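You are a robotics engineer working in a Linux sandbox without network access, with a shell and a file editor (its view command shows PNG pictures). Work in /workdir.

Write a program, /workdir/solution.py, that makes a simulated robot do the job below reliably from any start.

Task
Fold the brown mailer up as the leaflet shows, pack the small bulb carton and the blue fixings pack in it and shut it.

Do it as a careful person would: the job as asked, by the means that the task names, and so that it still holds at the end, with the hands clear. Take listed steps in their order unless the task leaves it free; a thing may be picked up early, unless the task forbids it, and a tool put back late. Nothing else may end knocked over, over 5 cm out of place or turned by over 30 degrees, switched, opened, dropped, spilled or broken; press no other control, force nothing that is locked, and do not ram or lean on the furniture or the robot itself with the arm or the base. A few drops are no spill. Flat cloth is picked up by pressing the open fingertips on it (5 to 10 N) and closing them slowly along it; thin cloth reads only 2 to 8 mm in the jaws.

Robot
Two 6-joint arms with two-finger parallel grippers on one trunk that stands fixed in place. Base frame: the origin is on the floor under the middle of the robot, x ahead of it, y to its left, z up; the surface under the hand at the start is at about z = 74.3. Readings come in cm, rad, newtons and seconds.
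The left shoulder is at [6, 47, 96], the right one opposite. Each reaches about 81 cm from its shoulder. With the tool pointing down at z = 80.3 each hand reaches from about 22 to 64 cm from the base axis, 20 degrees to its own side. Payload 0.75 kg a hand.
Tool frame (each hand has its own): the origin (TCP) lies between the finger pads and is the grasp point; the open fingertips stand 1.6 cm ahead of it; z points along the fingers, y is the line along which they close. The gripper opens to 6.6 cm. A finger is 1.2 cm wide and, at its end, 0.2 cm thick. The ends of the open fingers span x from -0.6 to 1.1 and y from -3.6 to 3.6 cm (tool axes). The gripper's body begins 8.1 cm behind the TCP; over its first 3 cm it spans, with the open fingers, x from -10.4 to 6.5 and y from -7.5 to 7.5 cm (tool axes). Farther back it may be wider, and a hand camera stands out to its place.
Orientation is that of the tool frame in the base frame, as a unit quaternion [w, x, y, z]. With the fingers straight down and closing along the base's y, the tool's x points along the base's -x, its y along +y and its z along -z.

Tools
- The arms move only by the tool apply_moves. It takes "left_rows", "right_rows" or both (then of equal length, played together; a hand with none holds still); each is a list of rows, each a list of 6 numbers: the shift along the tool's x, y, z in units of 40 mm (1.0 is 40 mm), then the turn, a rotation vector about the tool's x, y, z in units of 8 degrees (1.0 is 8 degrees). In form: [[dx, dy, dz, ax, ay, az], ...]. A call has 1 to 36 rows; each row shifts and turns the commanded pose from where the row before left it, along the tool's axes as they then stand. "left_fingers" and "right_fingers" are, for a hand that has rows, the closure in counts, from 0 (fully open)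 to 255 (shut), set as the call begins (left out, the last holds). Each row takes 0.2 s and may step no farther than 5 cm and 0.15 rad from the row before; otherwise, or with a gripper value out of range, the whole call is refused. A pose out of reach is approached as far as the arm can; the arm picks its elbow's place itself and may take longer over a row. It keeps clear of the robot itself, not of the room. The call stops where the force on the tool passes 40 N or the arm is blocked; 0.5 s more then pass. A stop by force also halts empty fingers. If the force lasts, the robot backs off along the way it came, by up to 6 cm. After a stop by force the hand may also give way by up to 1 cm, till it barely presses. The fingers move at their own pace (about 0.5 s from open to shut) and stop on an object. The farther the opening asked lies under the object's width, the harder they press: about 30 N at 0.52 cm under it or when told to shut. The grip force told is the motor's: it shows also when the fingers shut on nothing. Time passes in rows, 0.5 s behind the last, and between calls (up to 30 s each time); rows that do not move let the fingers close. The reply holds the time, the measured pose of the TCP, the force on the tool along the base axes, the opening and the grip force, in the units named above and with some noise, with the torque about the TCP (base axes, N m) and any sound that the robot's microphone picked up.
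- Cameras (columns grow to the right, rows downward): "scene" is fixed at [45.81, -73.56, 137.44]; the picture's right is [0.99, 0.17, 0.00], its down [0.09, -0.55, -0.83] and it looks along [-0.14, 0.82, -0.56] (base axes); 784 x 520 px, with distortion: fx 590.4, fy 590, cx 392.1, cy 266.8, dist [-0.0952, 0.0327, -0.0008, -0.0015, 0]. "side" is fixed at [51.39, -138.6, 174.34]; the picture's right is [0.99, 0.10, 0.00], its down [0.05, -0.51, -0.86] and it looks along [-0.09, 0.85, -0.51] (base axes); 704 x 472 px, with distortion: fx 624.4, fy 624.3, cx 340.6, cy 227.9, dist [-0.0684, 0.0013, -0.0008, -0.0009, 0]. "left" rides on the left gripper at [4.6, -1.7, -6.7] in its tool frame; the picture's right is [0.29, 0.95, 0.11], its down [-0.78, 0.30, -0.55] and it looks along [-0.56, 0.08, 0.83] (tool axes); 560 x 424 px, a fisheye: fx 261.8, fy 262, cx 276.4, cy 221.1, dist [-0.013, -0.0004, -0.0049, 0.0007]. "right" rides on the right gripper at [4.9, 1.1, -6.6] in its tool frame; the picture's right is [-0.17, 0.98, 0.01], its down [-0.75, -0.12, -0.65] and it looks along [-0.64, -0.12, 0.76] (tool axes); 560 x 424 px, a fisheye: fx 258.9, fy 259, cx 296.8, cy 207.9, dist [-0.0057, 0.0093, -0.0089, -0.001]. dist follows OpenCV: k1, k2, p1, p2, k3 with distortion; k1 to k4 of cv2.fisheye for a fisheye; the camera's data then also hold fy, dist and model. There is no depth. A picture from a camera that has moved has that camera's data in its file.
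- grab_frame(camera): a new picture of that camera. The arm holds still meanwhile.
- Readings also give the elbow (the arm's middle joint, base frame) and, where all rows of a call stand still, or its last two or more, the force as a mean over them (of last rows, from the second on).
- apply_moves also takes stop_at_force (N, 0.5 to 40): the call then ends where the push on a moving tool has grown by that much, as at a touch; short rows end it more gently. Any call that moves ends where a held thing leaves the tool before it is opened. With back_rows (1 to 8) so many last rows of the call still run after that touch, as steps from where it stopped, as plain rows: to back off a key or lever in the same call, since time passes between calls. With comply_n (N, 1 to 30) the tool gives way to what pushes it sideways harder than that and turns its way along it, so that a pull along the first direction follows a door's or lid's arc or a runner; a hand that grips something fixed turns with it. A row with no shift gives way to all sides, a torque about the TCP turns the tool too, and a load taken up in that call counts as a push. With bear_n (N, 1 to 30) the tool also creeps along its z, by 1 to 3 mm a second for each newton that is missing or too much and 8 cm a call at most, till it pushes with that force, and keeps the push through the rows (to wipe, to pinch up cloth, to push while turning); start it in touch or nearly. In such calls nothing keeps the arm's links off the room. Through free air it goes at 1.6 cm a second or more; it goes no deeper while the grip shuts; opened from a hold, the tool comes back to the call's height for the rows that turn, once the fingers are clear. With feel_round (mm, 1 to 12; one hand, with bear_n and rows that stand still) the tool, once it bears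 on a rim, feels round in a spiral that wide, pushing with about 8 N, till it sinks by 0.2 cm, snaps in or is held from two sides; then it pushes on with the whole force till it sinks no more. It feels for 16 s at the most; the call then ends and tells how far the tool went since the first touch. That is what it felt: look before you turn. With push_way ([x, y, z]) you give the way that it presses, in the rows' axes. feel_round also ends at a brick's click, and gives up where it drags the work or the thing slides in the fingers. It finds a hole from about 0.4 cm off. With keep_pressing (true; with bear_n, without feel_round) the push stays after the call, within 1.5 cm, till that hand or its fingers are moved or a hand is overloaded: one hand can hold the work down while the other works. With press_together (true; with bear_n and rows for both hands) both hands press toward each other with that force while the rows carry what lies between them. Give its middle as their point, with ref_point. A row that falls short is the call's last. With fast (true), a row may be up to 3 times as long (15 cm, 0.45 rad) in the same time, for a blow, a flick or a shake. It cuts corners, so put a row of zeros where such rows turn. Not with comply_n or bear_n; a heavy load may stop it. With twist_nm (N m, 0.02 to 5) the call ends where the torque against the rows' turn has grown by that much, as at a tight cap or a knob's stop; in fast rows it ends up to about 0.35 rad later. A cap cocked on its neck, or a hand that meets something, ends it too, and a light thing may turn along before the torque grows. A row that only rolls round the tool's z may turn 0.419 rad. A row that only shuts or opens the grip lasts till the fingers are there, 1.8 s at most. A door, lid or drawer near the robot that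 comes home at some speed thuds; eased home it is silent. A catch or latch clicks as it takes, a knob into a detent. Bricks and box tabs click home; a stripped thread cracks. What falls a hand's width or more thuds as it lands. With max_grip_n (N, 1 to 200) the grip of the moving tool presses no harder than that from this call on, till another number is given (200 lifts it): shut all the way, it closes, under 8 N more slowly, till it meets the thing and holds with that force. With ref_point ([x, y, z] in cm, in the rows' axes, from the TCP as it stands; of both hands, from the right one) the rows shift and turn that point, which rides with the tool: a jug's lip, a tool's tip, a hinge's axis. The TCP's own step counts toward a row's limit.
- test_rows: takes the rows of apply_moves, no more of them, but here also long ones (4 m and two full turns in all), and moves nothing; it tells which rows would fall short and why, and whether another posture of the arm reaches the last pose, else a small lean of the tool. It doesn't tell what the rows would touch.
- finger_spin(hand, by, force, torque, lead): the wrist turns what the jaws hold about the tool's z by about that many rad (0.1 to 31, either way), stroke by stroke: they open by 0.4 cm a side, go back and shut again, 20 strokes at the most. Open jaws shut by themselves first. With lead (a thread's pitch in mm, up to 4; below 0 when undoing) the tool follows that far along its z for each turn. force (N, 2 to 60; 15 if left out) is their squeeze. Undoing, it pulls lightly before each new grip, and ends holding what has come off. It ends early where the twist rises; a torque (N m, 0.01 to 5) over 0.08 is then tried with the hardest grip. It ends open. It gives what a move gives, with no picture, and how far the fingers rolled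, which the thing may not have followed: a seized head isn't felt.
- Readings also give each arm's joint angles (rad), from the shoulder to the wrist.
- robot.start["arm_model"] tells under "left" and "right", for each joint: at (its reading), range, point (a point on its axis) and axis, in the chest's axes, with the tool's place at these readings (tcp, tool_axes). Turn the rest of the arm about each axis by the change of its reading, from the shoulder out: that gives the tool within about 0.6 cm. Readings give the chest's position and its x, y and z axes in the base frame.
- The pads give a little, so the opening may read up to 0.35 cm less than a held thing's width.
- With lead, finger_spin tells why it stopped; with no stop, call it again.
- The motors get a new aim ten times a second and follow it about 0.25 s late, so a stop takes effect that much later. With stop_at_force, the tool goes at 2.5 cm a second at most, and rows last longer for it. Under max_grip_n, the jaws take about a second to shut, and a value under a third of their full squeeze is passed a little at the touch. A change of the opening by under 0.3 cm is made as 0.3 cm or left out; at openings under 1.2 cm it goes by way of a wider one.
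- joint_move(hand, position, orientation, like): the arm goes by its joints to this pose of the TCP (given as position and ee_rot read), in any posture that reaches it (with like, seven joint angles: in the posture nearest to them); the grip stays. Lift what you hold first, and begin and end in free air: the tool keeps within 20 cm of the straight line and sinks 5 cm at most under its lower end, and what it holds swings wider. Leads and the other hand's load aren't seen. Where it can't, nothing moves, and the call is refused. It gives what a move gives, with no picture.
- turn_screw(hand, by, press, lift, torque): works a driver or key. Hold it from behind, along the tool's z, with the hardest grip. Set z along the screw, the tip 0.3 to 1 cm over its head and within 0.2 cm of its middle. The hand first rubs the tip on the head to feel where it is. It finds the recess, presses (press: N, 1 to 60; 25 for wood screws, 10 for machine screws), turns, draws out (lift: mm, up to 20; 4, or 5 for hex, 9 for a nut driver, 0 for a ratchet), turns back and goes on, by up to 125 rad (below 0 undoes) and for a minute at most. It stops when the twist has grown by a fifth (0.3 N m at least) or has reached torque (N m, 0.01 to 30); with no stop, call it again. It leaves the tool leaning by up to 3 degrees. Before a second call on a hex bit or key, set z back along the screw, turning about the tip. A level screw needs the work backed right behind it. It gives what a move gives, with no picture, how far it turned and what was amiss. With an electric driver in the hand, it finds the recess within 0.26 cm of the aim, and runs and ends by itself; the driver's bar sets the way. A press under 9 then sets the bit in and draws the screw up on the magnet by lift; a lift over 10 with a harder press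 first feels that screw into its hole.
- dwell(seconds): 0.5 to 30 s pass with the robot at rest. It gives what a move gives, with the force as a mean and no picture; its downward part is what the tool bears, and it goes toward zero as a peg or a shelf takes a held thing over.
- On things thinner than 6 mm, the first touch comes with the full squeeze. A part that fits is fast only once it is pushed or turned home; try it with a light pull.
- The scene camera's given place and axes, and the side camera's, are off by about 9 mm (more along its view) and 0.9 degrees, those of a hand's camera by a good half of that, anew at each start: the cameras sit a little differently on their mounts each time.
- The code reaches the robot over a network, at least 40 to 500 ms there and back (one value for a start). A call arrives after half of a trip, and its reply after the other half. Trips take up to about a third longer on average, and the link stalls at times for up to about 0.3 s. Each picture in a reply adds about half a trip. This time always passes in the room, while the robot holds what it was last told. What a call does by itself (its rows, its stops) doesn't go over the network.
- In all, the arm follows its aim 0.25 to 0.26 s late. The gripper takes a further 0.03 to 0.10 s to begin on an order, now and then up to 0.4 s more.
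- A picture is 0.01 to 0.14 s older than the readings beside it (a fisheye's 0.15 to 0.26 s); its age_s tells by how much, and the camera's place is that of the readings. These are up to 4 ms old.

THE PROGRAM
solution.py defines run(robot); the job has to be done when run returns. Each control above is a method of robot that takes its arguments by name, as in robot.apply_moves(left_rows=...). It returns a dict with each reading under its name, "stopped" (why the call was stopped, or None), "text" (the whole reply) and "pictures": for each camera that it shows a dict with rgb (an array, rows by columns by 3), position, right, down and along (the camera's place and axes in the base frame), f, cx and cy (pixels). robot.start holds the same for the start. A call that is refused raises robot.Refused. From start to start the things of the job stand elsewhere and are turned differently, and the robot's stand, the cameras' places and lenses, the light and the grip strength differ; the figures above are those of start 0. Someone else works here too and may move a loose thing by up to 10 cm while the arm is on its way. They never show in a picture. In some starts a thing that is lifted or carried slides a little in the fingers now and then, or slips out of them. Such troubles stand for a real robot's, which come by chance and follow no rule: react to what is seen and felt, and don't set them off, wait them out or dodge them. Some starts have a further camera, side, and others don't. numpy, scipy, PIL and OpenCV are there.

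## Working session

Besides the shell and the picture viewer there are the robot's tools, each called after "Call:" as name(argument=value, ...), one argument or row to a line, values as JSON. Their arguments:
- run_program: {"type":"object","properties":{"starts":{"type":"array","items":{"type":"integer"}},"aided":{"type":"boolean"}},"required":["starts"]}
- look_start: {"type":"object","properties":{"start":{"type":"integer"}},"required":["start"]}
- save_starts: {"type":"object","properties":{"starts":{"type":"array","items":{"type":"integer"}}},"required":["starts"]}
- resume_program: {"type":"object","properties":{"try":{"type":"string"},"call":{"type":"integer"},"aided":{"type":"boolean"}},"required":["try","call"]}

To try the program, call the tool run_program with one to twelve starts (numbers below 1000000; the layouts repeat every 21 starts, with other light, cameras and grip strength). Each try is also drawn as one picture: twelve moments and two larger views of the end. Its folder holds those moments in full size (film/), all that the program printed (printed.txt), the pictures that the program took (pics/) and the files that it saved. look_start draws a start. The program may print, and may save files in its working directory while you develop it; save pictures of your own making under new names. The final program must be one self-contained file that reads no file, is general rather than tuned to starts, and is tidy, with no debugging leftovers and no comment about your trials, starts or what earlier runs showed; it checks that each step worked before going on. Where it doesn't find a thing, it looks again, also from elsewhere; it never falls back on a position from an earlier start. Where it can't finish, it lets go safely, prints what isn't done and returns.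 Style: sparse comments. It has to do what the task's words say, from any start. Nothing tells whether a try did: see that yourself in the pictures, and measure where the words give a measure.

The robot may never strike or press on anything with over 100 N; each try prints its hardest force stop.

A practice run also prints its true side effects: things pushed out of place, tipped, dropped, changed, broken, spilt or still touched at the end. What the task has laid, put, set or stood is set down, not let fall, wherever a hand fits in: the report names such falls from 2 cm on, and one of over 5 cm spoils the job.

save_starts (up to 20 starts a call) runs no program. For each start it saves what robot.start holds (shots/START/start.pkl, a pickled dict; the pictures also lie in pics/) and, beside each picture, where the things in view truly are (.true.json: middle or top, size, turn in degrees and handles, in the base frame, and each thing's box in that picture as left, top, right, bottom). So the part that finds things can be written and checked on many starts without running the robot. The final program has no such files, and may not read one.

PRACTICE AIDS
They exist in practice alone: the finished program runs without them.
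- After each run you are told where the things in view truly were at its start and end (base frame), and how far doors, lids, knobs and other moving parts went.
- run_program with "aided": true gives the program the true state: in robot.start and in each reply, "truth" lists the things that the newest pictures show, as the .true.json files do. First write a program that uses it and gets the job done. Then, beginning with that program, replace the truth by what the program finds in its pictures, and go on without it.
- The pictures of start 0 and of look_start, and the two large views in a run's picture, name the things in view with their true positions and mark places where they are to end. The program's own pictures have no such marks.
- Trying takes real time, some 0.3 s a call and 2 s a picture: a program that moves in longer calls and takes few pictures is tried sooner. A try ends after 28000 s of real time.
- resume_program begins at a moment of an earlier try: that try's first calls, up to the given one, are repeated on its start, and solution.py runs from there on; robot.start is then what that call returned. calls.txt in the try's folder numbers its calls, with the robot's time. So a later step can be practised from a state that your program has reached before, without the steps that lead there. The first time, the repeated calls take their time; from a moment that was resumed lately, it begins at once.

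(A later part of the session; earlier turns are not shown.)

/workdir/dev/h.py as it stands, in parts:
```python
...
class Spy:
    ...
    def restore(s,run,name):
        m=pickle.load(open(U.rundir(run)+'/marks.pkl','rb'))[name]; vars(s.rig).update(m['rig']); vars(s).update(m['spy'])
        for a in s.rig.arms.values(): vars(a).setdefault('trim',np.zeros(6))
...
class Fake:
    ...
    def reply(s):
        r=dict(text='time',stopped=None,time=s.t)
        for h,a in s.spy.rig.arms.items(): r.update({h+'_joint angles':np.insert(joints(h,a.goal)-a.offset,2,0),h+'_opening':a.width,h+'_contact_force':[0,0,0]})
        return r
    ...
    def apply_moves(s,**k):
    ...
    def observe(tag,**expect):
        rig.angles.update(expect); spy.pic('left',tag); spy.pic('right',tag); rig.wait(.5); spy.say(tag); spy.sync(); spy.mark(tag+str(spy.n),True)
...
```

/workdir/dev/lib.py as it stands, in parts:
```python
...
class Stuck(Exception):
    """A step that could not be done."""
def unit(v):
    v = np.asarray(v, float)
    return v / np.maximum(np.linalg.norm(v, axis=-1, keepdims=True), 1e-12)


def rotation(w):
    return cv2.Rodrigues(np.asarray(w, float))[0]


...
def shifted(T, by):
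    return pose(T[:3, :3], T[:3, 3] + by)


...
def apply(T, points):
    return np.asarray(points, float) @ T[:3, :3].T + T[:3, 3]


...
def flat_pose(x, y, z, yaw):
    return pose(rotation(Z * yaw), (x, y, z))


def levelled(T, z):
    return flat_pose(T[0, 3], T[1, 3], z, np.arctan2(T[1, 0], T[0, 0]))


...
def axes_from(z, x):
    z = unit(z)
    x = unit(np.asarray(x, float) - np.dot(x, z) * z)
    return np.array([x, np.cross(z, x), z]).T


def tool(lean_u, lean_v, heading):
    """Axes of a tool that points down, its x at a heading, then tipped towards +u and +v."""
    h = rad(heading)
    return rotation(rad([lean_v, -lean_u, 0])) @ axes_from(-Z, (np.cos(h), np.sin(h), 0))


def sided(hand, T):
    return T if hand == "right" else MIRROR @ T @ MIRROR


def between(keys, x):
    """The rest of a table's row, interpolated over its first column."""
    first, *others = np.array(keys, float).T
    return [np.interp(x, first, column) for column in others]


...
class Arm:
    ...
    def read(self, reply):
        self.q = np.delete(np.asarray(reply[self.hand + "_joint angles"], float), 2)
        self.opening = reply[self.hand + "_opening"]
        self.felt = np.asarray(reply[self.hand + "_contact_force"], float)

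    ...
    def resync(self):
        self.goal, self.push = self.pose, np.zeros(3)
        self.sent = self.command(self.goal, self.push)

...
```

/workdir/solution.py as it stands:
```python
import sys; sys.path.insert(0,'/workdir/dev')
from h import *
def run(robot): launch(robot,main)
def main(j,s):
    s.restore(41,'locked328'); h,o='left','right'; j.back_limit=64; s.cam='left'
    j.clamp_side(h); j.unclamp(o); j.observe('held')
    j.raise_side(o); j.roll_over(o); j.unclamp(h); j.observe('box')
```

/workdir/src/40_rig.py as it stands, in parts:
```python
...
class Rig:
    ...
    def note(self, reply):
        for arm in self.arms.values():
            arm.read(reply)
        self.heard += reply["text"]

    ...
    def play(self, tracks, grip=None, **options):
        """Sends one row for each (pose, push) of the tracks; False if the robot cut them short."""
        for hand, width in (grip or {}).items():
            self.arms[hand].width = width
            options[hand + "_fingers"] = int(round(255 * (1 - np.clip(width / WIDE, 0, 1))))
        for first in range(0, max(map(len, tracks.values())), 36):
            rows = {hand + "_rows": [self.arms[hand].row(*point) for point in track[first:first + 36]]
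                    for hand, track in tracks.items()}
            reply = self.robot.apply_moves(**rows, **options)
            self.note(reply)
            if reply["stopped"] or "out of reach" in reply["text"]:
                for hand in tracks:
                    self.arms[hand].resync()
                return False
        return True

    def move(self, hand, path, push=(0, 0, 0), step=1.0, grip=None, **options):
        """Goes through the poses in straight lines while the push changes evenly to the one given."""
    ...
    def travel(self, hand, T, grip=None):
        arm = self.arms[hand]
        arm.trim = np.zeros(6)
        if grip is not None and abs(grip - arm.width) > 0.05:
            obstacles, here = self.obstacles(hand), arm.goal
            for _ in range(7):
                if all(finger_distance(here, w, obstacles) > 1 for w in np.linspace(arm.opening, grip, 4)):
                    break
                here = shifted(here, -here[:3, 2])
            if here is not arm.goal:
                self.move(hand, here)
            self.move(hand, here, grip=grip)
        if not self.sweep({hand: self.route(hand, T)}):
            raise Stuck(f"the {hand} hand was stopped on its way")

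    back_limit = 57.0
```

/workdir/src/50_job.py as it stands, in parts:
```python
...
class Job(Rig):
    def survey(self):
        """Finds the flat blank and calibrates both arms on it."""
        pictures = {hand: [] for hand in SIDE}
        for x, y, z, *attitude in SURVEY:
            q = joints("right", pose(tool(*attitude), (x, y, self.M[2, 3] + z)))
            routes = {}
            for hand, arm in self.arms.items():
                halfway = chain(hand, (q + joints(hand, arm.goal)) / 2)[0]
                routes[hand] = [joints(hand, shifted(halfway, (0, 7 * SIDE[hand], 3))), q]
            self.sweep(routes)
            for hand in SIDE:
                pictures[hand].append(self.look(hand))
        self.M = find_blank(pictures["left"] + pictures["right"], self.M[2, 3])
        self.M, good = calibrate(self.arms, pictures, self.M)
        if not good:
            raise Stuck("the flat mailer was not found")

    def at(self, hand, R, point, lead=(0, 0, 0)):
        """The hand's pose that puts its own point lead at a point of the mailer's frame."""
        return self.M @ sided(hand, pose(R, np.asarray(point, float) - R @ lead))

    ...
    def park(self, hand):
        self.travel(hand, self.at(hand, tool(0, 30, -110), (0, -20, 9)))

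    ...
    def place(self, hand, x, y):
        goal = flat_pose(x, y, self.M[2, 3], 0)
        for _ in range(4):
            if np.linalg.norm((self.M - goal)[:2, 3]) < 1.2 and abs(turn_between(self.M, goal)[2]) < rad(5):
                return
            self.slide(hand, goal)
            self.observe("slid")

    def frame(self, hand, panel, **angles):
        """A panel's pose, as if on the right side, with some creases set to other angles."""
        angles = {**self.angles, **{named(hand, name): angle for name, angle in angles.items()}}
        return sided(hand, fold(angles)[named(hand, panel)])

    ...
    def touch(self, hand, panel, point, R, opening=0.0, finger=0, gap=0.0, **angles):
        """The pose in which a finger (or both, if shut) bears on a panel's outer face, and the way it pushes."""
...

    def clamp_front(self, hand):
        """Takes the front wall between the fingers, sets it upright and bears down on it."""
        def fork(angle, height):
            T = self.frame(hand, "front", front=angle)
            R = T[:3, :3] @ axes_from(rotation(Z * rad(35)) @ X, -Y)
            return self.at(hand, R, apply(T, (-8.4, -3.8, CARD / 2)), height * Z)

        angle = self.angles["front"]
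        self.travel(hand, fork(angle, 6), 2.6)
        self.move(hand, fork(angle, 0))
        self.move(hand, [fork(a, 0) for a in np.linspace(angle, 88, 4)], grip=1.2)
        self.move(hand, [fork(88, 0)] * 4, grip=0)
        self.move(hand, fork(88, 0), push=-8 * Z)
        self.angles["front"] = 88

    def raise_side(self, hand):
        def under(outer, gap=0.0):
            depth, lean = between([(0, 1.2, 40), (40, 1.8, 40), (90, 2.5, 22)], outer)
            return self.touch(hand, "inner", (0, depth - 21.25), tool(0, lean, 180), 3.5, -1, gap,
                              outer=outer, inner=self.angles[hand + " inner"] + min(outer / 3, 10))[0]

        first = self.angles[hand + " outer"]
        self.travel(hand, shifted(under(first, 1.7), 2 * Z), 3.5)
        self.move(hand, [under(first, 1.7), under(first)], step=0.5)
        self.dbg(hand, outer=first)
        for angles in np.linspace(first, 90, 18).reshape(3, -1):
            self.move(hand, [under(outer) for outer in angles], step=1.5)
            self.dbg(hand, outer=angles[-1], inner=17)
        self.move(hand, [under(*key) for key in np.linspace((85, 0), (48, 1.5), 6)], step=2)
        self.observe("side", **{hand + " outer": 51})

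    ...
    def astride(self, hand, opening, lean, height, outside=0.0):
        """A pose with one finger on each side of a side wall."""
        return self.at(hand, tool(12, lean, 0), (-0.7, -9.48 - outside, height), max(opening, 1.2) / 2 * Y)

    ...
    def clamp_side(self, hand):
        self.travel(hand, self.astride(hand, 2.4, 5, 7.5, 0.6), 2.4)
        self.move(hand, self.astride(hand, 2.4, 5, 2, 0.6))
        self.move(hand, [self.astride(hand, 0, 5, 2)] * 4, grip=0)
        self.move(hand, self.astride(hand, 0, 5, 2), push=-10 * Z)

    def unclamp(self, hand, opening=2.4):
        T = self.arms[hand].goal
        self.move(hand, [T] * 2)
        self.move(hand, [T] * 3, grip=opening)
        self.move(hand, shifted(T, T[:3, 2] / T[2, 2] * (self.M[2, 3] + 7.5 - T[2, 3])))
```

```bash
cd /workdir && python3 - <<'E'
p='src/40_rig.py'; s=open(p).read()
s=s.replace('''                for hand in tracks:
                    self.arms[hand].resync()
                return False
''','''                for hand, arm in self.arms.items():
                    held = arm.goal, arm.push
                    if hand in tracks or reply["stopped"]:
                        arm.resync()
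                    if hand not in tracks and reply["stopped"] and held[1].any():
                        self.note(self.robot.apply_moves(**{hand + "_rows": [arm.row(*held)]}))
                return False
''')
s=s.replace('''            raise Stuck(f"the {hand} hand was stopped on its way")
''','''            raise Stuck(f"the {hand} hand was stopped on its way")
        if np.linalg.norm((arm.pose - T)[:3, 3]) > 0.7:
            arm.resync()
            self.move(hand, [T, T])
''')
open(p,'w').write(s)
p='src/50_job.py'; s=open(p).read()
s=s.replace('def clamp_front(self, hand):','def clamp_front(self, hand, v=-3.8, lean=35):')
s=s.replace('rotation(Z * rad(35)) @ X','rotation(Z * rad(lean)) @ X').replace('(-8.4, -3.8, CARD / 2)','(-8.4, v, CARD / 2)')
s=s.replace('self.astride(hand, 2.4, 5, 2, 0.6)','self.astride(hand, 2.4, 2, 2, 0.6)').replace('self.astride(hand, 0, 5, 2)','self.astride(hand, 0, 2, 2)')
s+='''
    def drag(self, hand, x, y):
        """Slides the box, which that hand has clamped, to a place."""
        arm, goal = self.arms[hand], flat_pose(x, y, self.M[2, 3], 0)
        grasp, held, push = inv(self.M) @ arm.goal, inv(arm.pose) @ self.M, arm.push
        self.move(hand, arm.goal, push=-Z)
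        self.move(hand, [goal @ grasp] * 2, push=-Z)
        self.move(hand, arm.goal, push=push)
        self.M = levelled(arm.pose @ held, self.M[2, 3])

    def fold_tuck(self, hand):
        def fork(angle, away=0.0):
            T = self.frame(hand, "tuck", tuck=angle)
            R = T[:3, :3] @ axes_from(rotation(Z * rad(-5)) @ Y, -X)
            return self.at(hand, R, apply(T, (24.3, -5.5, CARD / 2)), away * Z)

        first = self.angles["tuck"]
        self.travel(hand, fork(first, 4.5), 3)
        self.move(hand, fork(first))
        self.move(hand, [fork(first)] * 4, grip=0)
        for angles in np.linspace(first, 130, 15).reshape(3, -1):
            self.move(hand, [fork(angle) for angle in angles], push=angles[-1] / 60 * self.M[:3, 0])
            self.dbg(hand, tuck=angles[-1])
        self.move(hand, [fork(angle) for angle in range(120, 69, -10)])
        self.move(hand, [fork(70)] * 3, grip=2.5)
        self.move(hand, fork(70, 4.5))
        self.observe("tuck", tuck=70)

    def fold_wing(self, hand):
        """One finger swings the wing round; then the other backs the lid and both pinch the crease."""
        lid = self.frame(hand, "lid")

        def attitude(turn):
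            return lid[:3, :3] @ rotation(Y * rad(90)) @ rotation(Z * rad(turn)) @ tool(0, 70, -90)

        def swing(angle, gap=0.0):
            return self.touch(hand, "wing", (15.5, -11.4), attitude(32), 4, 1, gap, wing=angle)

        def pinch(opening, turn, depth, gap=0.0):
            return self.at(hand, attitude(turn), apply(lid, (15.5, depth - 8.2, -gap)), -opening / 2 * Y)

        first = self.angles[hand + " wing"]
        ready = swing(first, 1.2)[0]
        self.travel(hand, shifted(ready, -2.5 * ready[:3, 2]), 4)
        self.move(hand, [ready, swing(first)[0]], step=0.5)
        for angles in np.linspace(first, 100, 15).reshape(3, -1):
            self.move(hand, [swing(angle)[0] for angle in angles], push=3 * swing(angles[-1])[1])
            self.dbg(hand, wing=angles[-1])
        for opening, turn, depth, force, w in ((2.8, 24, 2.8, 3, 128), (1.3, 12, 3.1, 1, 160)):
            self.move(hand, [pinch(opening, turn, depth)] * 2, push=force * swing(90)[1], grip=opening)
            self.dbg(hand, wing=w)
        self.move(hand, pinch(3, 12, 3.1, 0.2), grip=3)
        self.move(hand, pinch(WIDE, 8, 2.5, 0.5), grip=WIDE)
        self.move(hand, pinch(WIDE, 8, -2.5, 0.7))
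        self.observe("wing", **{hand + " wing": 95})

    def shut_lid(self, hand):
        """Brings the lid down with one finger on it while the other steers the tuck in behind the front wall."""
        def corner(lid, tuck, inset, opening, rise=0.0):
            rear = apply(self.frame(hand, "lid", lid=lid), (21.71 - inset, -2, 0))
            line = apply(self.frame(hand, "tuck", lid=lid, tuck=tuck), [(u, -2, 0) for u in np.arange(23.5, 29, 0.02)])
            across = unit(line[np.argmin(np.abs(np.linalg.norm(line - rear, axis=1) - opening))] - rear)
            R = rotation(Y * np.arcsin(across[2])) @ tool(0, np.interp(lid, (0, 50), (25, 5)), -90)
            return self.at(hand, R, rear + rise * Z, -opening / 2 * Y)

        first = self.angles["lid"]
        self.travel(hand, corner(first - 5, 90, 1.8, 4.4, 4), 4.4)
        self.move(hand, [corner(first - 5, 90, 1.8, 4.4, 1), corner(first, 90, 1.8, 4.4)], step=0.5)
        self.dbg(hand, tuck=90)
        for lids in np.linspace(first, 48, 12).reshape(3, -1):
            self.move(hand, [corner(lid, 92, 2, 4.4) for lid in lids], push=-3 * Z)
            self.dbg(hand, lid=lids[-1], tuck=92)
        self.observe("lid")
        for lid in (48, 55, 62, 69):
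            self.move(hand, [corner(lid, 116, 2.2, 3.1)] * 2, push=-3 * Z, step=0.4, grip=3.1)
            self.dbg(hand, lid=lid, tuck=116)
        self.move(hand, [corner(70, 95, 2.2, 4.6)] * 2, push=-3 * Z, grip=4.6)
        for lid in (77, 84, 91):
            T = self.at(hand, tool(25, 5, -90), apply(self.frame(hand, "lid", lid=lid), (19.7, -2, 0)), -2.3 * Y)
            self.move(hand, [T, T], push=-4 * Z, step=0.4)
            self.dbg(hand, lid=lid, tuck=180 - lid)
        self.move(hand, shifted(T, -5 * T[:3, 2]), step=0.5)
        self.observe("shut", lid=90, tuck=90)
'''
open(p,'w').write(s)
E
dev/mk 6 <<'E'
def main(j,s):
    s.restore(42,'box399'); h,o='left','right'; j.back_limit=64; s.cam='scene'
    j.arms[o].resync(); j.park(o)
    j.clamp_front(h,-1.5,10); j.drag(h,36,0); j.observe('held')
    j.fold_tuck(o); j.fold_wing(o)
    j.unclamp(h); j.park(h); j.clamp_front(o,-1.5,10); j.dbg(o); j.observe('held'); j.fold_wing(h); j.unclamp(o); j.observe('free')
    if s.dry: j.shut_lid(o)
E
```

```text
   warn 417: {'rjoint': -0.22}
37 q345 2.0 1.37 3.1 room -0.14 hands 6.0 plat 17.1 tab 10.9/14.8 xmax 48 body rw -0.1 fing T -0.1
   warn 418: {'rjoint': -0.06}
84 q345 1.9 1.35 2.2 room 0.47 hands 5.2 plat 13.3 tab 9.1/13.9 xmax 47 body rw 0.2 fing T -0.1 rw -0.1
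130 q345 1.9 1.29 1.4 room 0.44 hands 5.2 plat 13.2 tab 6.5/11.1 xmax 47 body rw 1.3 fing rw -1.0 T -0.1 L -0.0
30 q345 1.2 1.49 -2.2 room 0.25 hands 9.1 plat 23.2 tab 6.9/9.7 xmax 57 body rw 7.2 fing rw 0.0
65 q345 1.2 1.46 -2.2 room 0.27 hands 7.5 plat 21.7 tab 6.9/9.8 xmax 56 body L 7.0 fing rw 0.0 L 0.4
100 q345 1.2 1.43 -2.2 room 0.26 hands 6.8 plat 21.3 tab 6.9/9.8 xmax 55 body L 5.1 fing L -0.0 rw 0.0
128 q345 1.4 1.30 -2.2 room 0.31 hands 6.3 plat 20.5 tab 7.0/9.8 xmax 53 body L 4.6 fing L -0.1 rw -0.1
160 q345 1.5 1.13 -2.3 room 0.39 hands 5.7 plat 18.9 tab 7.0/9.8 xmax 51 body L 4.1 fing rw -0.1 L -0.0
 q345 0.1 0.80 -0.6 room 0.46 hands 10.3 plat 6.0 tab 9.6/3.1 xmax 38 body T 2.1 fing F -0.1
30 q345 1.2 1.49 -2.2 room 0.25 hands 9.1 plat 23.2 tab 6.9/9.7 xmax 57 body lw 7.2 fing lw 0.0
65 q345 1.2 1.46 -2.2 room 0.27 hands 7.5 plat 21.7 tab 6.9/9.8 xmax 56 body L 7.0 fing lw 0.0 L 0.4
100 q345 1.2 1.43 -2.2 room 0.26 hands 6.8 plat 21.3 tab 6.9/9.8 xmax 55 body L 5.1 fing L -0.0 lw 0.0
128 q345 1.4 1.30 -2.2 room 0.31 hands 6.3 plat 20.5 tab 7.0/9.8 xmax 53 body L 4.6 fing L -0.1 lw -0.1
160 q345 1.5 1.13 -2.3 room 0.39 hands 5.7 plat 18.9 tab 7.0/9.8 xmax 51 body L 4.1 fing lw -0.1 L -0.0
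   warn 475: {'rjoint': -0.04}
   warn 476: {'rjoint': -0.02}
90 q345 0.6 1.51 -0.8 room 0.29 hands 12.3 plat 21.9 tab 18.8/14.4 xmax 53 body L 3.8 fing T -0.1 L -0.1
13 92 q345 0.4 1.31 -0.8 room 0.44 hands 11.5 plat 19.5 tab 19.6/14.1 xmax 49 body L 4.1 fing T -0.1 L -0.1
31 92 q345 0.1 1.05 -0.7 room 0.57 hands 10.3 plat 16.1 tab 19.6/13.2 xmax 43 body L 4.8 fing T -0.1 L -0.1
48 92 q345 -0.3 0.91 -0.3 room 0.60 hands 10.8 plat 10.0 tab 17.0/10.4 xmax 38 body L 5.5 fing T -0.0 L -0.0
48 116 q345 -0.5 0.84 -0.1 room 0.60 hands 11.1 plat 8.9 tab 15.3/10.3 xmax 37 body L 5.2 fing T -0.0 L -0.0
55 116 q345 -0.7 0.83 0.1 room 0.59 hands 10.7 plat 6.7 tab 13.1/9.2 xmax 35 body L 5.2 fing T -0.0 L -0.0
62 116 q345 -1.0 0.83 0.3 room 0.56 hands 10.8 plat 4.6 tab 10.8/8.0 xmax 35 body L 5.2 fing T -0.0 L -0.0
69 116 q345 -1.2 0.87 0.5 room 0.51 hands 11.1 plat 2.2 tab 8.3/6.8 xmax 34 body L 5.2 fing T -0.0 L -0.0
77 103 q345 -0.5 0.80 -0.0 room 0.56 hands 9.8 plat 4.6 tab 12.0/6.2 xmax 34 body L 6.1 fing L -0.0
84 96 q345 -0.5 0.78 0.0 room 0.54 hands 9.4 plat 3.9 tab 11.0/5.2 xmax 34 body L 6.3 fing L -0.0
91 89 q345 -0.6 0.76 0.0 room 0.52 hands 8.9 plat 3.4 tab 9.9/4.2 xmax 34 body ro 6.4 fing L -0.0
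calls 494 time 147
```

```bash
cd /workdir && sed -i 's/axes_from(rotation(Z \* rad(-5)) @ Y, -X)/axes_from(rotation(Z * rad(25)) @ Y, X)/; s/(24.3, -5.5, CARD \/ 2)/(24.3, -5.3, CARD \/ 2)/; s/np.linspace(first, 130, 15)/np.linspace(first, 125, 15)/' src/50_job.py && dev/mk 6 <<'E' | head -8
def main(j,s):
    s.restore(42,'box399'); h,o='left','right'; j.back_limit=64; s.cam='scene'
    j.arms[o].resync(); j.park(o)
    j.clamp_front(h); j.drag(h,37,0); j.observe('held'); s.cam='scene,right'
    j.fold_tuck(o); j.fold_wing(o); s.cam='scene'
    j.unclamp(h); j.park(h); j.clamp_front(o,-1.5,10); j.dbg(o); j.observe('held'); j.fold_wing(h); j.unclamp(o); j.observe('free')
    if s.dry: j.shut_lid(o)
E
```

```text
36 q345 2.0 0.72 0.1 room 0.52 hands 8.8 plat 17.7 tab 12.3/16.9 xmax 47 body rw 5.1 fing T -0.1
80 q345 2.6 1.06 -1.2 room 0.26 hands 8.1 plat 13.0 tab 9.7/14.3 xmax 47 body rw 3.9 fing T -0.1
125 q345 2.6 1.53 -2.0 room 0.27 hands 8.7 plat 12.0 tab 5.3/9.8 xmax 47 body rw 1.5 fing T -0.1 rw 0.2
30 q345 1.2 1.51 -2.2 room 0.22 hands 15.3 plat 24.2 tab 6.9/9.7 xmax 58 body rw 7.2 fing rw 0.0
65 q345 1.2 1.47 -2.2 room 0.25 hands 13.6 plat 22.7 tab 6.9/9.8 xmax 57 body L 7.0 fing rw -0.0 L 0.4
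100 q345 1.2 1.45 -2.2 room 0.23 hands 12.0 plat 22.3 tab 6.9/9.8 xmax 56 body L 5.1 fing L -0.0 rw 0.0
128 q345 1.3 1.32 -2.2 room 0.29 hands 11.5 plat 21.5 tab 7.0/9.8 xmax 54 body L 4.6 fing L -0.1 rw -0.1
160 q345 1.5 1.13 -2.3 room 0.37 hands 11.5 plat 19.9 tab 7.0/9.8 xmax 52 body L 4.1 fing rw -0.1 L -0.0
```

Call:
resume_program(
  try="042_start6",
  call=399,
  aided=true,
)

```text
start 6: the program ran to its end; ended at 706 s after 98 calls; force stops 0; side effects: spares box left dust is still touched; spares box flap is still touched; picture: runs/043_start6/film.png
truly, at the start (base frame, cm): brown mailer middle [36.0, 5.0, 74.0], turned -97.0 degrees; small bulb carton middle [30.2, -29.1, 75.6], turned -107.0 degrees; brown mailer inside top [36.4, 5.0, 74.2], turned -97.0 degrees; blue fixings pack middle [34.4, 39.0, 74.8], turned -94.0 degrees; brown mailer left wall top middle [37.8, 20.4, 74.0], turned to 0.0 degrees (shut 90.0, open 0.0); brown mailer left inner wall middle [38.2, 23.6, 74.0], turned to 0.0 degrees (shut 90.0, open 0.0); brown mailer left outer wall middle [37.4, 17.2, 74.0], turned to -0.0 degrees (shut 90.0, open 0.0); brown mailer left front ear middle [29.2, 17.3, 74.0], turned to -0.0 degrees (shut 90.0, open 0.0); brown mailer left back ear middle [45.4, 15.4, 74.0], turned to 0.0 degrees (shut 90.0, open 0.0); brown mailer front wall middle [27.8, 6.0, 74.0], turned to 0.0 degrees (shut 90.0, open 0.0); brown mailer back wall middle [44.3, 4.1, 74.0], turned to -0.0 degrees (shut 90.0, open 0.0); brown mailer left lid wing middle [53.6, 13.4, 74.0], turned to 0.0 degrees (shut 90.0, open 0.0); brown mailer right front ear middle [26.6, -5.3, 74.0], turned to -0.0 degrees (shut 90.0, open 0.0); brown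 mailer right outer wall middle [34.6, -7.1, 74.0], turned to -0.0 degrees (shut 90.0, open 0.0); brown mailer right wall top middle [34.2, -10.3, 74.0], turned to 0.0 degrees (shut 90.0, open 0.0); brown mailer right inner wall middle [33.9, -13.5, 74.0], turned to 0.0 degrees (shut 90.0, open 0.0)
truly, at the end (base frame, cm): brown mailer middle [32.8, -0.3, 75.0], turned -81.0 degrees; small bulb carton middle [30.2, -29.1, 75.6], turned -107.0 degrees; brown mailer inside top [33.2, -0.2, 75.1], turned -81.0 degrees; blue fixings pack middle [34.4, 39.0, 74.8], turned -94.0 degrees; brown mailer left lid wing middle [36.0, 11.8, 85.0], turned to 1.2 degrees (shut 90.0, open 0.0); brown mailer front wall middle [27.5, -0.9, 77.9], turned to 90.8 degrees (shut 90.0, open 0.0); brown mailer right wall top middle [34.2, -8.6, 81.8], turned to 80.4 degrees (shut 90.0, open 0.0); brown mailer right front ear middle [31.3, -9.3, 78.6], turned to 89.5 degrees (shut 90.0, open 0.0); brown mailer right inner wall middle [34.1, -8.5, 78.9], turned to 98.8 degrees (shut 90.0, open 0.0); brown mailer right outer wall middle [34.3, -9.2, 78.9], turned to 89.6 degrees (shut 90.0, open 0.0); brown mailer left back ear middle [34.2, 9.3, 76.8], turned to 89.5 degrees (shut 90.0, open 0.0); brown mailer lid middle [37.8, 1.7, 86.0], turned to 0.3 degrees (shut 90.0, open 0.0); brown mailer left wall top middle [31.2, 9.1, 79.9], turned to 85.6 degrees (shut 90.0, open 0.0); brown mailer back wall middle [38.0, 0.9, 77.9], turned to 90.8 degrees (shut 90.0, open 0.0); brown mailer right back ear middle [37.2, -8.4, 78.6], turned to 89.5 degrees (shut 90.0, open 0.0); brown mailer left outer wall middle [31.2, 9.2, 77.0], turned to 89.5 degrees (shut 90.0, open 0.0)
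truly, parts that move: brown mailer left wall top turns from 90 (shut) to 0 (open) degrees: 0 at the start, 0 to 85.7 on the way, 85.6 at the end; brown mailer left inner wall turns from 90 (shut) to 0 (open) degrees: 0 at the start, 0 to 98.4 on the way, 93.7 at the end; brown mailer left outer wall turns from 90 (shut) to 0 (open) degrees: -0 at the start, -0 to 90.3 on the way, 89.5 at the end; brown mailer left front ear turns from 90 (shut) to 0 (open) degrees: -0 at the start, -0 to 89.5 on the way, 89.5 at the end; brown mailer left back ear turns from 90 (shut) to 0 (open) degrees: 0 at the start, 0 to 89.8 on the way, 89.5 at the end; brown mailer front wall turns from 90 (shut) to 0 (open) degrees: 0 at the start, 0 to 91.3 on the way, 90.8 at the end; brown mailer back wall turns from 90 (shut) to 0 (open) degrees: -0 at the start, -0 to 91.3 on the way, 90.8 at the end; brown mailer left lid wing turns from 90 (shut) to 0 (open) degrees: 0 at the start, 0 to 13.4 on the way, 1.2 at the end
```

```bash
cd /workdir && dev/o
```

```text
== runs/043_start6
413 held dM 0.1,0.1,0.2,0.2 tilt1 F=89 B=89 lbe=90 lfe=90 lw=1 lo=90 lt=86 li=94 rbe=90 rfe=90 rw=1 ro=90 rt=80 ri=99
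420 d36 r 3.9,-4.9,18.6 lag -2,4,0 F 4,3,-3 g0.22 dM 0.1,0.1,0.1,0.4 L=3 T=30
423 d80 r 2.9,-4.9,17.0 lag -1,4,1 F 0,3,2 g0.22 L=2 T=76
426 d125 r 3.4,-4.9,15.1 lag 0,4,1 F -5,-2,4 g0.22 dM 0.1,0.2,0.2,1.1 tilt1 L=-1 T=123
432 tuck dM 0.0,0.1,0.1,0.2 tilt1 T=63
438 d30 r 5.7,-9.6,10.4 lag -3,5,2 F 12,3,-4 g3.96 dM -0.3,0.0,0.4,-0.3 tilt4 F=91 B=91 L=5 rw=8
441 d65 r 4.6,-8.6,10.6 lag 2,2,3 F 11,2,-4 g3.96 dM -0.8,-0.3,0.6,-3.0 tilt6 L=8
444 d100 r 4.8,-6.9,10.9 lag 8,0,7 F -4,-5,5 g3.96 dM -0.8,-0.3,0.6,-3.1 tilt6 rw=1
447 d128 r 4.8,-5.9,10.6 lag 4,1,3 F 11,3,-5 g2.74 dM -0.8,-0.3,0.6,-3.0 tilt5 L=6
450 d160 r 5.2,-5.1,10.2 lag 2,1,0 F 9,3,-6 g1.33 dM -0.8,-0.3,0.5,-3.1 tilt4 L=3 rw=4
456 wing dM -2.4,-1.3,0.8,-11.5 tilt7 L=4
469 d r -5.4,-1.4,3.2 lag 1,1,1 F 2,5,3 g0.18 dM 0.1,1.0,0.3,0.0 tilt3 L=0 T=75 rw=1
472 held dM 0.1,1.0,0.3,0.1 tilt3
477 d30 l 5.7,9.7,10.2 lag -1,-4,0 F 11,-3,-4 g4.03 dM -0.2,0.0,0.5,0.5 tilt4 L=6 lw=10
479 d65 l 4.7,8.8,10.6 lag 5,0,3 F 14,-3,-4 g4.00 dM -0.6,0.2,0.7,2.3 tilt6 L=10 lw=13
481 d100 l 4.9,7.4,10.9 lag 12,4,7 F -3,6,4 g4.00 dM -0.7,0.2,0.7,2.6 tilt7 lw=3
483 d128 l 4.9,6.3,10.6 lag 8,2,4 F 12,-3,-3 g2.77 dM -0.7,0.2,0.6,2.5 tilt6 L=8 lw=1
485 d160 l 5.2,5.5,10.3 lag 4,2,1 F 9,-4,-6 g1.22 dM -0.6,0.2,0.5,2.3 tilt5 L=5 T=67 lw=6
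491 wing dM -2.4,1.4,0.6,13.3 tilt5 T=70 lw=4
497 free dM 0.3,-1.8,1.0,7.1 tilt6 L=0 lw=1
```

```bash
cd /workdir && python3 - <<'E'
p='src/50_job.py'; s=open(p).read()
s=s.replace('''            return self.touch(hand, "wing", (15.5, -11.4), attitude(32), 4, 1, gap, wing=angle)
''','''            radius, give = between([(3, 3.9, 0), (14, 3.9, 1.6), (50, 3.8, 1.6), (100, 3.3, 0.6)], angle)
            T, way = self.touch(hand, "wing", (16, -8.2 - radius), attitude(32), 4, 1, gap, wing=angle)
            return shifted(T, -give * self.M[:3, 0]), way
''').replace('(15.5, depth - 8.2, -gap)','(16, depth - 8.2, -gap)')
s=s.replace('''def clamp_front(self, hand, v=-3.8, lean=35):''','''def clamp_front(self, hand, v=-3.8, lean=35, height=3.0, upright=88):''')
a=s.index('        def fork(angle, height):'); b=s.index('    def raise_side')
s=s[:a]+'''        def fork(angle, away=0.0):
            T = self.frame(hand, "front", front=angle)
            R = T[:3, :3] @ axes_from(rotation(Z * rad(lean)) @ X, -Y)
            point = apply(self.frame(hand, "front", front=min(angle, 90)), (-5.4 - height, v, CARD / 2))
            return self.at(hand, R, point, away * Z)

        angle = self.angles["front"]
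        self.travel(hand, fork(angle, 9 - height), 2.6)
        self.move(hand, fork(angle))
        self.move(hand, [fork(a) for a in np.linspace(angle, upright, 4)], grip=1.2)
        self.move(hand, [fork(upright)] * 4, grip=0)
        self.move(hand, fork(upright), push=-8 * Z)
        self.angles["front"] = 88

'''+s[b:]
open(p,'w').write(s)
E
dev/mk 6 <<'E'
def main(j,s):
    s.restore(43,'tuck432'); h,o='left','right'; j.back_limit=64; s.cam='scene'
    j.park(o); j.unclamp(h); j.clamp_front(h,-1,10,1.6,96); j.dbg(h); j.observe('held'); s.cam='scene,right'
    j.fold_wing(o); s.cam='scene'
    if j.angles['right wing']<50: return
    j.unclamp(h); j.park(h); j.clamp_front(o,-1,10,1.6,96); j.dbg(o); j.observe('held'); j.fold_wing(h); j.unclamp(o); j.observe('free')
E
```

```text
 q345 0.2 0.92 -0.7 room 0.36 hands 9.7 plat 8.3 tab 8.2/1.6 xmax 41 body T 2.1 fing F -0.4
30 q345 1.2 1.48 -2.2 room 0.28 hands 5.4 plat 22.5 tab 7.5/10.3 xmax 56 body rw 6.8 fing rw 0.3
65 q345 1.2 1.45 -2.3 room 0.30 hands 3.6 plat 21.1 tab 7.5/10.3 xmax 55 body L 6.3 fing rw -0.1 L -0.1
100 q345 1.2 1.44 -2.2 room 0.26 hands 3.6 plat 21.7 tab 7.5/10.3 xmax 56 body L 4.8 fing L -0.1 rw 0.1
128 q345 1.3 1.32 -2.2 room 0.30 hands 4.7 plat 21.6 tab 7.5/10.3 xmax 54 body L 4.6 fing L -0.1 rw -0.1
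160 q345 1.5 1.13 -2.3 room 0.38 hands 4.5 plat 20.1 tab 7.5/10.3 xmax 52 body L 4.1 fing rw -0.1 L -0.0
   warn 455: {'rhands': 0.72}
   warn 456: {'rhands': 1.26}
 q345 0.2 0.94 -0.7 room 0.35 hands 9.7 plat 8.4 tab 8.2/1.6 xmax 41 body rt 2.1 fing F -0.4
30 q345 1.2 1.47 -2.3 room 0.30 hands 5.4 plat 22.3 tab 7.5/10.3 xmax 56 body lw 6.8 fing lw 0.3
65 q345 1.2 1.44 -2.3 room 0.32 hands 3.6 plat 21.0 tab 7.5/10.3 xmax 54 body L 6.3 fing lw -0.1 L -0.1
100 q345 1.2 1.43 -2.2 room 0.28 hands 3.6 plat 21.5 tab 7.5/10.3 xmax 55 body L 4.8 fing L -0.1 lw 0.1
128 q345 1.3 1.31 -2.2 room 0.32 hands 4.7 plat 21.4 tab 7.5/10.3 xmax 53 body L 4.6 fing L -0.1 lw -0.1
160 q345 1.5 1.12 -2.3 room 0.40 hands 4.5 plat 19.8 tab 7.5/10.3 xmax 52 body L 4.1 fing lw -0.1 L -0.0
   warn 482: {'lhands': 0.72}
   warn 483: {'lhands': 1.26}
calls 492 time 90
```

```bash
cd /workdir && python3 - <<'E'
p='src/50_job.py'; s=open(p).read()
a=s.index('        self.move(hand, pinch(3, 12'); b=s.index('        self.observe("wing"')
s=s[:a]+'''        self.move(hand, [pinch(3.8, 18, 2.5, 0.4), pinch(3.8, 24, -2.5, 0.8)], grip=3.8)
'''+s[b:]
open(p,'w').write(s)
E
sed -i 's/-1,10,1.6,96/-1.8,10,1.7,96/' solution.py; dev/dry 6 | grep -v '^[0-9]'
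```

```text
 q345 0.2 0.91 -0.7 room 0.38 hands 10.3 plat 8.3 tab 8.3/1.7 xmax 41 body T 2.1 fing F -0.4
 q345 0.2 0.92 -0.7 room 0.37 hands 10.3 plat 8.4 tab 8.3/1.7 xmax 41 body T 2.1 fing F -0.4
calls 488 time 86
```

Call:
resume_program(
  try="043_start6",
  call=432,
  aided=true,
)

```text
start 6: the program ran to its end; ended at 727 s after 73 calls; force stops 0; side effects: spares box flap is still touched; picture: runs/044_start6/film.png
truly, at the start (base frame, cm): brown mailer middle [36.0, 5.0, 74.0], turned -97.0 degrees; small bulb carton middle [30.2, -29.1, 75.6], turned -107.0 degrees; brown mailer inside top [36.4, 5.0, 74.2], turned -97.0 degrees; blue fixings pack middle [34.4, 39.0, 74.8], turned -94.0 degrees; brown mailer left wall top middle [37.8, 20.4, 74.0], turned to 0.0 degrees (shut 90.0, open 0.0); brown mailer left inner wall middle [38.2, 23.6, 74.0], turned to 0.0 degrees (shut 90.0, open 0.0); brown mailer left outer wall middle [37.4, 17.2, 74.0], turned to -0.0 degrees (shut 90.0, open 0.0); brown mailer left front ear middle [29.2, 17.3, 74.0], turned to -0.0 degrees (shut 90.0, open 0.0); brown mailer left back ear middle [45.4, 15.4, 74.0], turned to 0.0 degrees (shut 90.0, open 0.0); brown mailer front wall middle [27.8, 6.0, 74.0], turned to 0.0 degrees (shut 90.0, open 0.0); brown mailer back wall middle [44.3, 4.1, 74.0], turned to -0.0 degrees (shut 90.0, open 0.0); brown mailer left lid wing middle [53.6, 13.4, 74.0], turned to 0.0 degrees (shut 90.0, open 0.0); brown mailer right front ear middle [26.6, -5.3, 74.0], turned to -0.0 degrees (shut 90.0, open 0.0); brown mailer right outer wall middle [34.6, -7.1, 74.0], turned to -0.0 degrees (shut 90.0, open 0.0); brown mailer right wall top middle [34.2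, -10.3, 74.0], turned to 0.0 degrees (shut 90.0, open 0.0); brown mailer right inner wall middle [33.9, -13.5, 74.0], turned to 0.0 degrees (shut 90.0, open 0.0)
truly, at the end (base frame, cm): brown mailer middle [37.4, 0.8, 74.0], turned -88.0 degrees; small bulb carton middle [30.2, -29.1, 75.6], turned -107.0 degrees; brown mailer inside top [37.8, 0.8, 74.2], turned -88.0 degrees; blue fixings pack middle [34.4, 39.0, 74.8], turned -94.0 degrees; brown mailer left lid wing middle [40.6, 9.1, 85.2], turned to 89.5 degrees (shut 90.0, open 0.0); brown mailer front wall middle [32.1, 0.7, 76.9], turned to 91.1 degrees (shut 90.0, open 0.0); brown mailer right wall top middle [37.7, -8.2, 79.9], turned to 80.4 degrees (shut 90.0, open 0.0); brown mailer right front ear middle [34.7, -8.3, 76.8], turned to 89.5 degrees (shut 90.0, open 0.0); brown mailer left wall top middle [37.2, 9.8, 79.9], turned to 85.5 degrees (shut 90.0, open 0.0); brown mailer right inner wall middle [37.7, -7.8, 77.1], turned to 98.8 degrees (shut 90.0, open 0.0); brown mailer right outer wall middle [37.7, -8.5, 77.0], turned to 89.6 degrees (shut 90.0, open 0.0); brown mailer right lid wing middle [41.1, -7.3, 85.2], turned to 89.4 degrees (shut 90.0, open 0.0); brown mailer left outer wall middle [37.1, 10.2, 77.0], turned to 89.5 degrees (shut 90.0, open 0.0); brown mailer left inner wall middle [37.2, 9.5, 77.1], turned to 93.7 degrees (shut 90.0, open 0.0); brown mailer lid middle [43.0, 1.0, 85.1], turned to -1.2 degrees (shut 90.0, open 0.0); brown mailer back wall middle [42.8, 1.0, 77.0], turned to 89.6 degrees (shut 90.0, open 0.0)
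truly, parts that move: brown mailer left wall top turns from 90 (shut) to 0 (open) degrees: 0 at the start, 0 to 85.5 on the way, 85.5 at the end; brown mailer left inner wall turns from 90 (shut) to 0 (open) degrees: 0 at the start, 0 to 93.7 on the way, 93.7 at the end; brown mailer left outer wall turns from 90 (shut) to 0 (open) degrees: -0 at the start, -0 to 89.5 on the way, 89.5 at the end; brown mailer left front ear turns from 90 (shut) to 0 (open) degrees: -0 at the start, -0 to 89.5 on the way, 89.5 at the end; brown mailer left back ear turns from 90 (shut) to 0 (open) degrees: 0 at the start, 0 to 89.5 on the way, 89.5 at the end; brown mailer front wall turns from 90 (shut) to 0 (open) degrees: 0 at the start, 0 to 91.3 on the way, 91.1 at the end; brown mailer back wall turns from 90 (shut) to 0 (open) degrees: -0 at the start, -0 to 90.7 on the way, 89.6 at the end; brown mailer left lid wing turns from 90 (shut) to 0 (open) degrees: 0 at the start, 0 to 166.5 on the way, 89.5 at the end
```

```bash
cd /workdir && dev/o
```

```text
== runs/044_start6
443 d l -5.3,1.6,2.2 lag 1,-2,3 F -1,1,10 g0.25 dM 0.2,-0.1,0.1,0.2 F=91 B=90 T=61 lbe=90 lfe=90 lw=1 lo=90 lt=86 li=94 rbe=90 rfe=90 rw=1 ro=90 rt=80 ri=99
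446 held
452 d29 r 3.7,-10.2,10.7 lag -3,5,0 F 11,1,-6 g4.00 dM 0.0,0.0,0.1,0.0 L=2 rw=48
455 d65 r 3.5,-9.3,10.9 lag 8,-3,1 F 0,-6,0 g4.00 rw=61
458 d100 r 3.7,-6.7,11.1 lag 4,2,3 F -6,-7,2 g4.03 rw=100
461 d128 r 4.1,-5.5,10.8 lag -2,5,0 F 8,2,-6 g2.81 L=0 rw=135
464 d160 r 5.0,-4.9,10.7 lag 0,3,0 F 7,3,-6 g1.15 dM -0.1,-0.1,0.1,-0.6 rw=166
468 wing L=-1 rw=90
479 d r -5.2,-1.6,2.1 lag 2,2,2 F -4,-4,12 g0.25 dM 0.3,0.7,0.1,-1.5 T=56
482 held
487 d30 l 3.7,10.3,10.8 lag -4,-4,1 F 10,-1,-5 g4.03 dM 0.0,0.1,0.1,0.4 L=2 lw=47
489 d65 l 3.5,9.4,11.1 lag 8,4,3 F 0,6,0 g4.03 lw=60
491 d100 l 3.5,6.8,11.0 lag 2,-1,3 F -6,5,3 g4.07 B=91 T=55 lw=101
493 d128 l 4.2,5.6,10.8 lag -2,-4,0 F 9,-2,-5 g2.81 dM -0.1,0.1,0.1,1.2 L=-0 T=52 lw=136
495 d160 l 5.0,5.0,10.8 lag 0,-3,0 F 6,-2,-5 g1.12 lw=166
499 wing B=90 lw=90
505 free dM 0.5,-0.4,0.1,1.7
```

```bash
cd /workdir && dev/mk 6 <<'E'
def main(j,s):
    s.restore(44,'free505'); h,o='left','right'; j.back_limit=64; s.cam='scene'
    j.move(o,shifted(j.arms[o].goal,-3*X)); j.park(h); j.observe('free')
    j.shut_lid(o)
E
```

```text
   warn 512: {'rjoint': -0.34}
   warn 513: {'rjoint': -0.34}
   warn 514: {'rjoint': -0.34}
90 q345 0.6 1.65 -0.8 room 0.01 hands 14.0 plat 23.8 tab 18.8/14.4 xmax 55 body L 3.8 fing T -0.1 L -0.1
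   warn 515: {'rjoint': -0.03}
12 92 q345 0.4 1.38 -0.8 room 0.36 hands 11.2 plat 21.3 tab 19.5/14.1 xmax 50 body L 4.1 fing T -0.1 L -0.1
30 92 q345 0.1 1.08 -0.7 room 0.53 hands 8.7 plat 17.2 tab 19.4/13.1 xmax 44 body L 4.7 fing T -0.1 L -0.1
48 92 q345 -0.3 0.90 -0.3 room 0.56 hands 9.3 plat 10.9 tab 16.5/10.2 xmax 39 body L 5.5 fing T -0.0 L -0.0
48 116 q345 -0.6 0.83 -0.1 room 0.57 hands 9.9 plat 10.0 tab 14.9/10.0 xmax 39 body L 5.2 fing T -0.0 L -0.0
55 116 q345 -0.8 0.81 0.1 room 0.56 hands 10.9 plat 7.8 tab 12.6/8.9 xmax 37 body L 5.2 fing T -0.0 L -0.0
62 116 q345 -1.0 0.81 0.3 room 0.53 hands 11.3 plat 5.5 tab 10.3/7.8 xmax 36 body L 5.2 fing T -0.0 L -0.0
69 116 q345 -1.2 0.85 0.5 room 0.48 hands 12.0 plat 3.6 tab 7.8/6.6 xmax 36 body L 5.2 fing T -0.0 L -0.0
77 103 q345 -0.5 0.79 -0.1 room 0.53 hands 11.0 plat 6.2 tab 11.8/6.0 xmax 36 body L 6.1 fing L -0.0
84 96 q345 -0.5 0.77 -0.1 room 0.51 hands 11.2 plat 5.6 tab 10.8/5.0 xmax 36 body L 6.4 fing L -0.0
91 89 q345 -0.5 0.75 -0.0 room 0.49 hands 11.4 plat 5.1 tab 9.7/4.0 xmax 36 body ro 6.3 fing L -0.0
calls 532 time 36
```

```bash
cd /workdir && python3 - <<'E'
p='src/50_job.py'; s=open(p).read()
s=s.replace('(0, 50), (25, 5)','(0, 50), (38, 5)')
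a=s.index('        self.travel(hand, corner(first - 5'); b=s.index('        self.dbg(hand, tuck=90)')
s=s[:a]+'''
        def onto(tuck, gap=0.0):
            R = sided(hand, inv(self.M) @ corner(first, 90, 1.8, 4.4))[:3, :3]
            return self.touch(hand, "tuck", (25.5, -2), R, 4.4, 1, gap, tuck=tuck)[0]

        self.travel(hand, shifted(onto(self.angles["tuck"], 1.2), 0.7 * Z), 4.4)
        self.move(hand, [onto(tuck) for tuck in np.linspace(self.angles["tuck"], 90, 6)], step=0.6)
'''+s[b:]
open(p,'w').write(s)
E
dev/dry 6 | head -5
```

```text
90 q345 0.8 1.35 -1.0 room 0.33 hands 17.0 plat 23.8 tab 17.3/14.6 xmax 54 body L 3.0 fing L -0.1 T 0.0
12 92 q345 0.6 1.19 -1.0 room 0.45 hands 13.8 plat 21.2 tab 18.0/14.0 xmax 50 body L 3.2 fing T -0.1 L -0.1
30 92 q345 0.2 0.96 -0.8 room 0.57 hands 10.0 plat 17.0 tab 18.7/13.1 xmax 44 body L 4.2 fing T -0.1 L -0.1
48 92 q345 -0.3 0.89 -0.3 room 0.57 hands 9.4 plat 10.9 tab 16.5/10.2 xmax 39 body L 5.4 fing T -0.0 L -0.0
48 116 q345 -0.6 0.81 -0.1 room 0.58 hands 10.0 plat 10.0 tab 14.9/10.0 xmax 39 body L 5.1 fing T -0.0 L -0.0
```

Call:
resume_program(
  try="044_start6",
  call=505,
  aided=true,
)

```text
start 6: the program ran to its end; ended at 765 s after 37 calls; force stops 0; side effects: spares box lid is still touched; picture: runs/045_start6/film.png
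truly, at the start (base frame, cm): brown mailer middle [36.0, 5.0, 74.0], turned -97.0 degrees; small bulb carton middle [30.2, -29.1, 75.6], turned -107.0 degrees; brown mailer inside top [36.4, 5.0, 74.2], turned -97.0 degrees; blue fixings pack middle [34.4, 39.0, 74.8], turned -94.0 degrees; brown mailer left wall top middle [37.8, 20.4, 74.0], turned to 0.0 degrees (shut 90.0, open 0.0); brown mailer left inner wall middle [38.2, 23.6, 74.0], turned to 0.0 degrees (shut 90.0, open 0.0); brown mailer left outer wall middle [37.4, 17.2, 74.0], turned to -0.0 degrees (shut 90.0, open 0.0); brown mailer left front ear middle [29.2, 17.3, 74.0], turned to -0.0 degrees (shut 90.0, open 0.0); brown mailer left back ear middle [45.4, 15.4, 74.0], turned to 0.0 degrees (shut 90.0, open 0.0); brown mailer front wall middle [27.8, 6.0, 74.0], turned to 0.0 degrees (shut 90.0, open 0.0); brown mailer back wall middle [44.3, 4.1, 74.0], turned to -0.0 degrees (shut 90.0, open 0.0); brown mailer left lid wing middle [53.6, 13.4, 74.0], turned to 0.0 degrees (shut 90.0, open 0.0); brown mailer right front ear middle [26.6, -5.3, 74.0], turned to -0.0 degrees (shut 90.0, open 0.0); brown mailer right outer wall middle [34.6, -7.1, 74.0], turned to -0.0 degrees (shut 90.0, open 0.0); brown mailer right wall top middle [34.2, -10.3, 74.0], turned to 0.0 degrees (shut 90.0, open 0.0); brown mailer right inner wall middle [33.9, -13.5, 74.0], turned to 0.0 degrees (shut 90.0, open 0.0)
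truly, at the end (base frame, cm): brown mailer middle [38.6, 0.4, 75.5], turned -88.0 degrees; small bulb carton middle [30.2, -29.1, 75.6], turned -107.0 degrees; brown mailer inside top [38.9, 0.4, 75.7], turned -88.0 degrees; blue fixings pack middle [34.4, 39.0, 74.8], turned -94.0 degrees; brown mailer tuck flap middle [29.9, 0.2, 81.5], turned to 48.8 degrees (shut 90.0, open 0.0); brown mailer lid middle [36.9, 0.4, 82.9], turned to 68.8 degrees (shut 90.0, open 0.0); brown mailer front wall middle [32.7, 0.2, 76.8], turned to 90.8 degrees (shut 90.0, open 0.0); brown mailer right lid wing middle [36.9, -7.9, 80.8], turned to 89.4 degrees (shut 90.0, open 0.0); brown mailer right wall top middle [37.3, -8.6, 81.1], turned to 80.4 degrees (shut 90.0, open 0.0); brown mailer right front ear middle [35.3, -8.7, 77.3], turned to 89.5 degrees (shut 90.0, open 0.0); brown mailer right inner wall middle [38.0, -8.2, 78.4], turned to 98.8 degrees (shut 90.0, open 0.0); brown mailer right outer wall middle [38.1, -9.0, 78.3], turned to 89.6 degrees (shut 90.0, open 0.0); brown mailer left wall top middle [36.8, 9.4, 81.1], turned to 85.5 degrees (shut 90.0, open 0.0); brown mailer left lid wing middle [36.5, 8.6, 80.8], turned to 89.4 degrees (shut 90.0, open 0.0); brown mailer left outer wall middle [37.6, 9.7, 78.3], turned to 89.5 degrees (shut 90.0, open 0.0); brown mailer back wall middle [43.0, 0.5, 79.7], turned to 91.3 degrees (shut 90.0, open 0.0)
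truly, parts that move: brown mailer left wall top turns from 90 (shut) to 0 (open) degrees: 0 at the start, 0 to 85.5 on the way, 85.5 at the end; brown mailer left inner wall turns from 90 (shut) to 0 (open) degrees: 0 at the start, 0 to 93.7 on the way, 93.7 at the end; brown mailer left outer wall turns from 90 (shut) to 0 (open) degrees: -0 at the start, -0 to 89.5 on the way, 89.5 at the end; brown mailer left front ear turns from 90 (shut) to 0 (open) degrees: -0 at the start, -0 to 89.5 on the way, 89.5 at the end; brown mailer left back ear turns from 90 (shut) to 0 (open) degrees: 0 at the start, 0 to 89.5 on the way, 89.5 at the end; brown mailer front wall turns from 90 (shut) to 0 (open) degrees: 0 at the start, 0 to 91.3 on the way, 90.8 at the end; brown mailer back wall turns from 90 (shut) to 0 (open) degrees: -0 at the start, -0 to 91.3 on the way, 91.3 at the end; brown mailer left lid wing turns from 90 (shut) to 0 (open) degrees: 0 at the start, 0 to 166.5 on the way, 89.4 at the end
```

```bash
cd /workdir && dev/o -c scene -z 16 -n 4 -w 360 -s 0,3,6,10
```

```text
== runs/045_start6
510 free dM 0.1,-0.1,0.1,0.5 F=91 B=90 L=-1 T=52 lbe=90 lfe=90 lw=90 lo=90 lt=86 li=94 rbe=90 rfe=90 rw=89 ro=90 rt=80 ri=99
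514 d90 r 4.1,-1.9,16.1 lag 1,1,2 F 12,8,0 g4.46 L=1 T=81
516 d12 92 r 1.8,-1.8,15.1 lag 1,2,2 F 8,9,2 g4.46 B=91 L=11 T=92
518 d30 92 r -0.5,-2.0,13.6 lag 3,0,3 F 7,9,1 g4.46 dM -0.2,0.0,0.0,-0.6 L=23 T=98
520 d48 92 r -2.7,-2.0,11.2 lag 1,0,2 F 0,0,6 g4.54 L=42
523 lid
 ! 524 stopped in row 3 (right hand): the held thing left the tool; the commanded pose is now the measured one []
525 d48 116 r -2.4,-1.9,10.8 lag 0,0,0 F 0,0,2 g3.06 dM 0.2,0.0,0.0,-0.5 L=49 T=109
527 d55 116 r -3.1,-2.1,8.5 lag -3,-1,-12 F 1,1,4 g3.02 dM 1.3,-0.1,0.0,0.8 L=66 T=89
529 d62 116 r -3.3,-2.2,7.6 lag -2,-2,-12 F 0,1,4 g2.99 dM 1.7,-0.2,0.0,0.8 L=72 T=80
531 d69 116 r -3.6,-2.3,6.6 lag -1,-3,-11 F 0,-1,4 g2.99 L=78 T=73
534 d77 103 r -5.2,-2.3,5.8 lag -1,-3,-11 F 1,2,-2 g4.61 dM 1.6,-0.2,0.4,1.5 tilt4 L=84 T=61
536 d84 96 r -5.2,-2.1,5.3 lag 1,-1,-5 F -2,-5,12 g4.64 dM 1.5,-0.2,0.0,0.0 L=86 T=44
538 d91 89 r -5.1,-1.9,5.2 lag 2,0,4 F -4,-4,21 g4.68 dM 1.6,0.0,0.0,-0.1 T=35
542 shut dM 0.2,-0.3,1.1,0.7 tilt15 L=69 T=49
4
```

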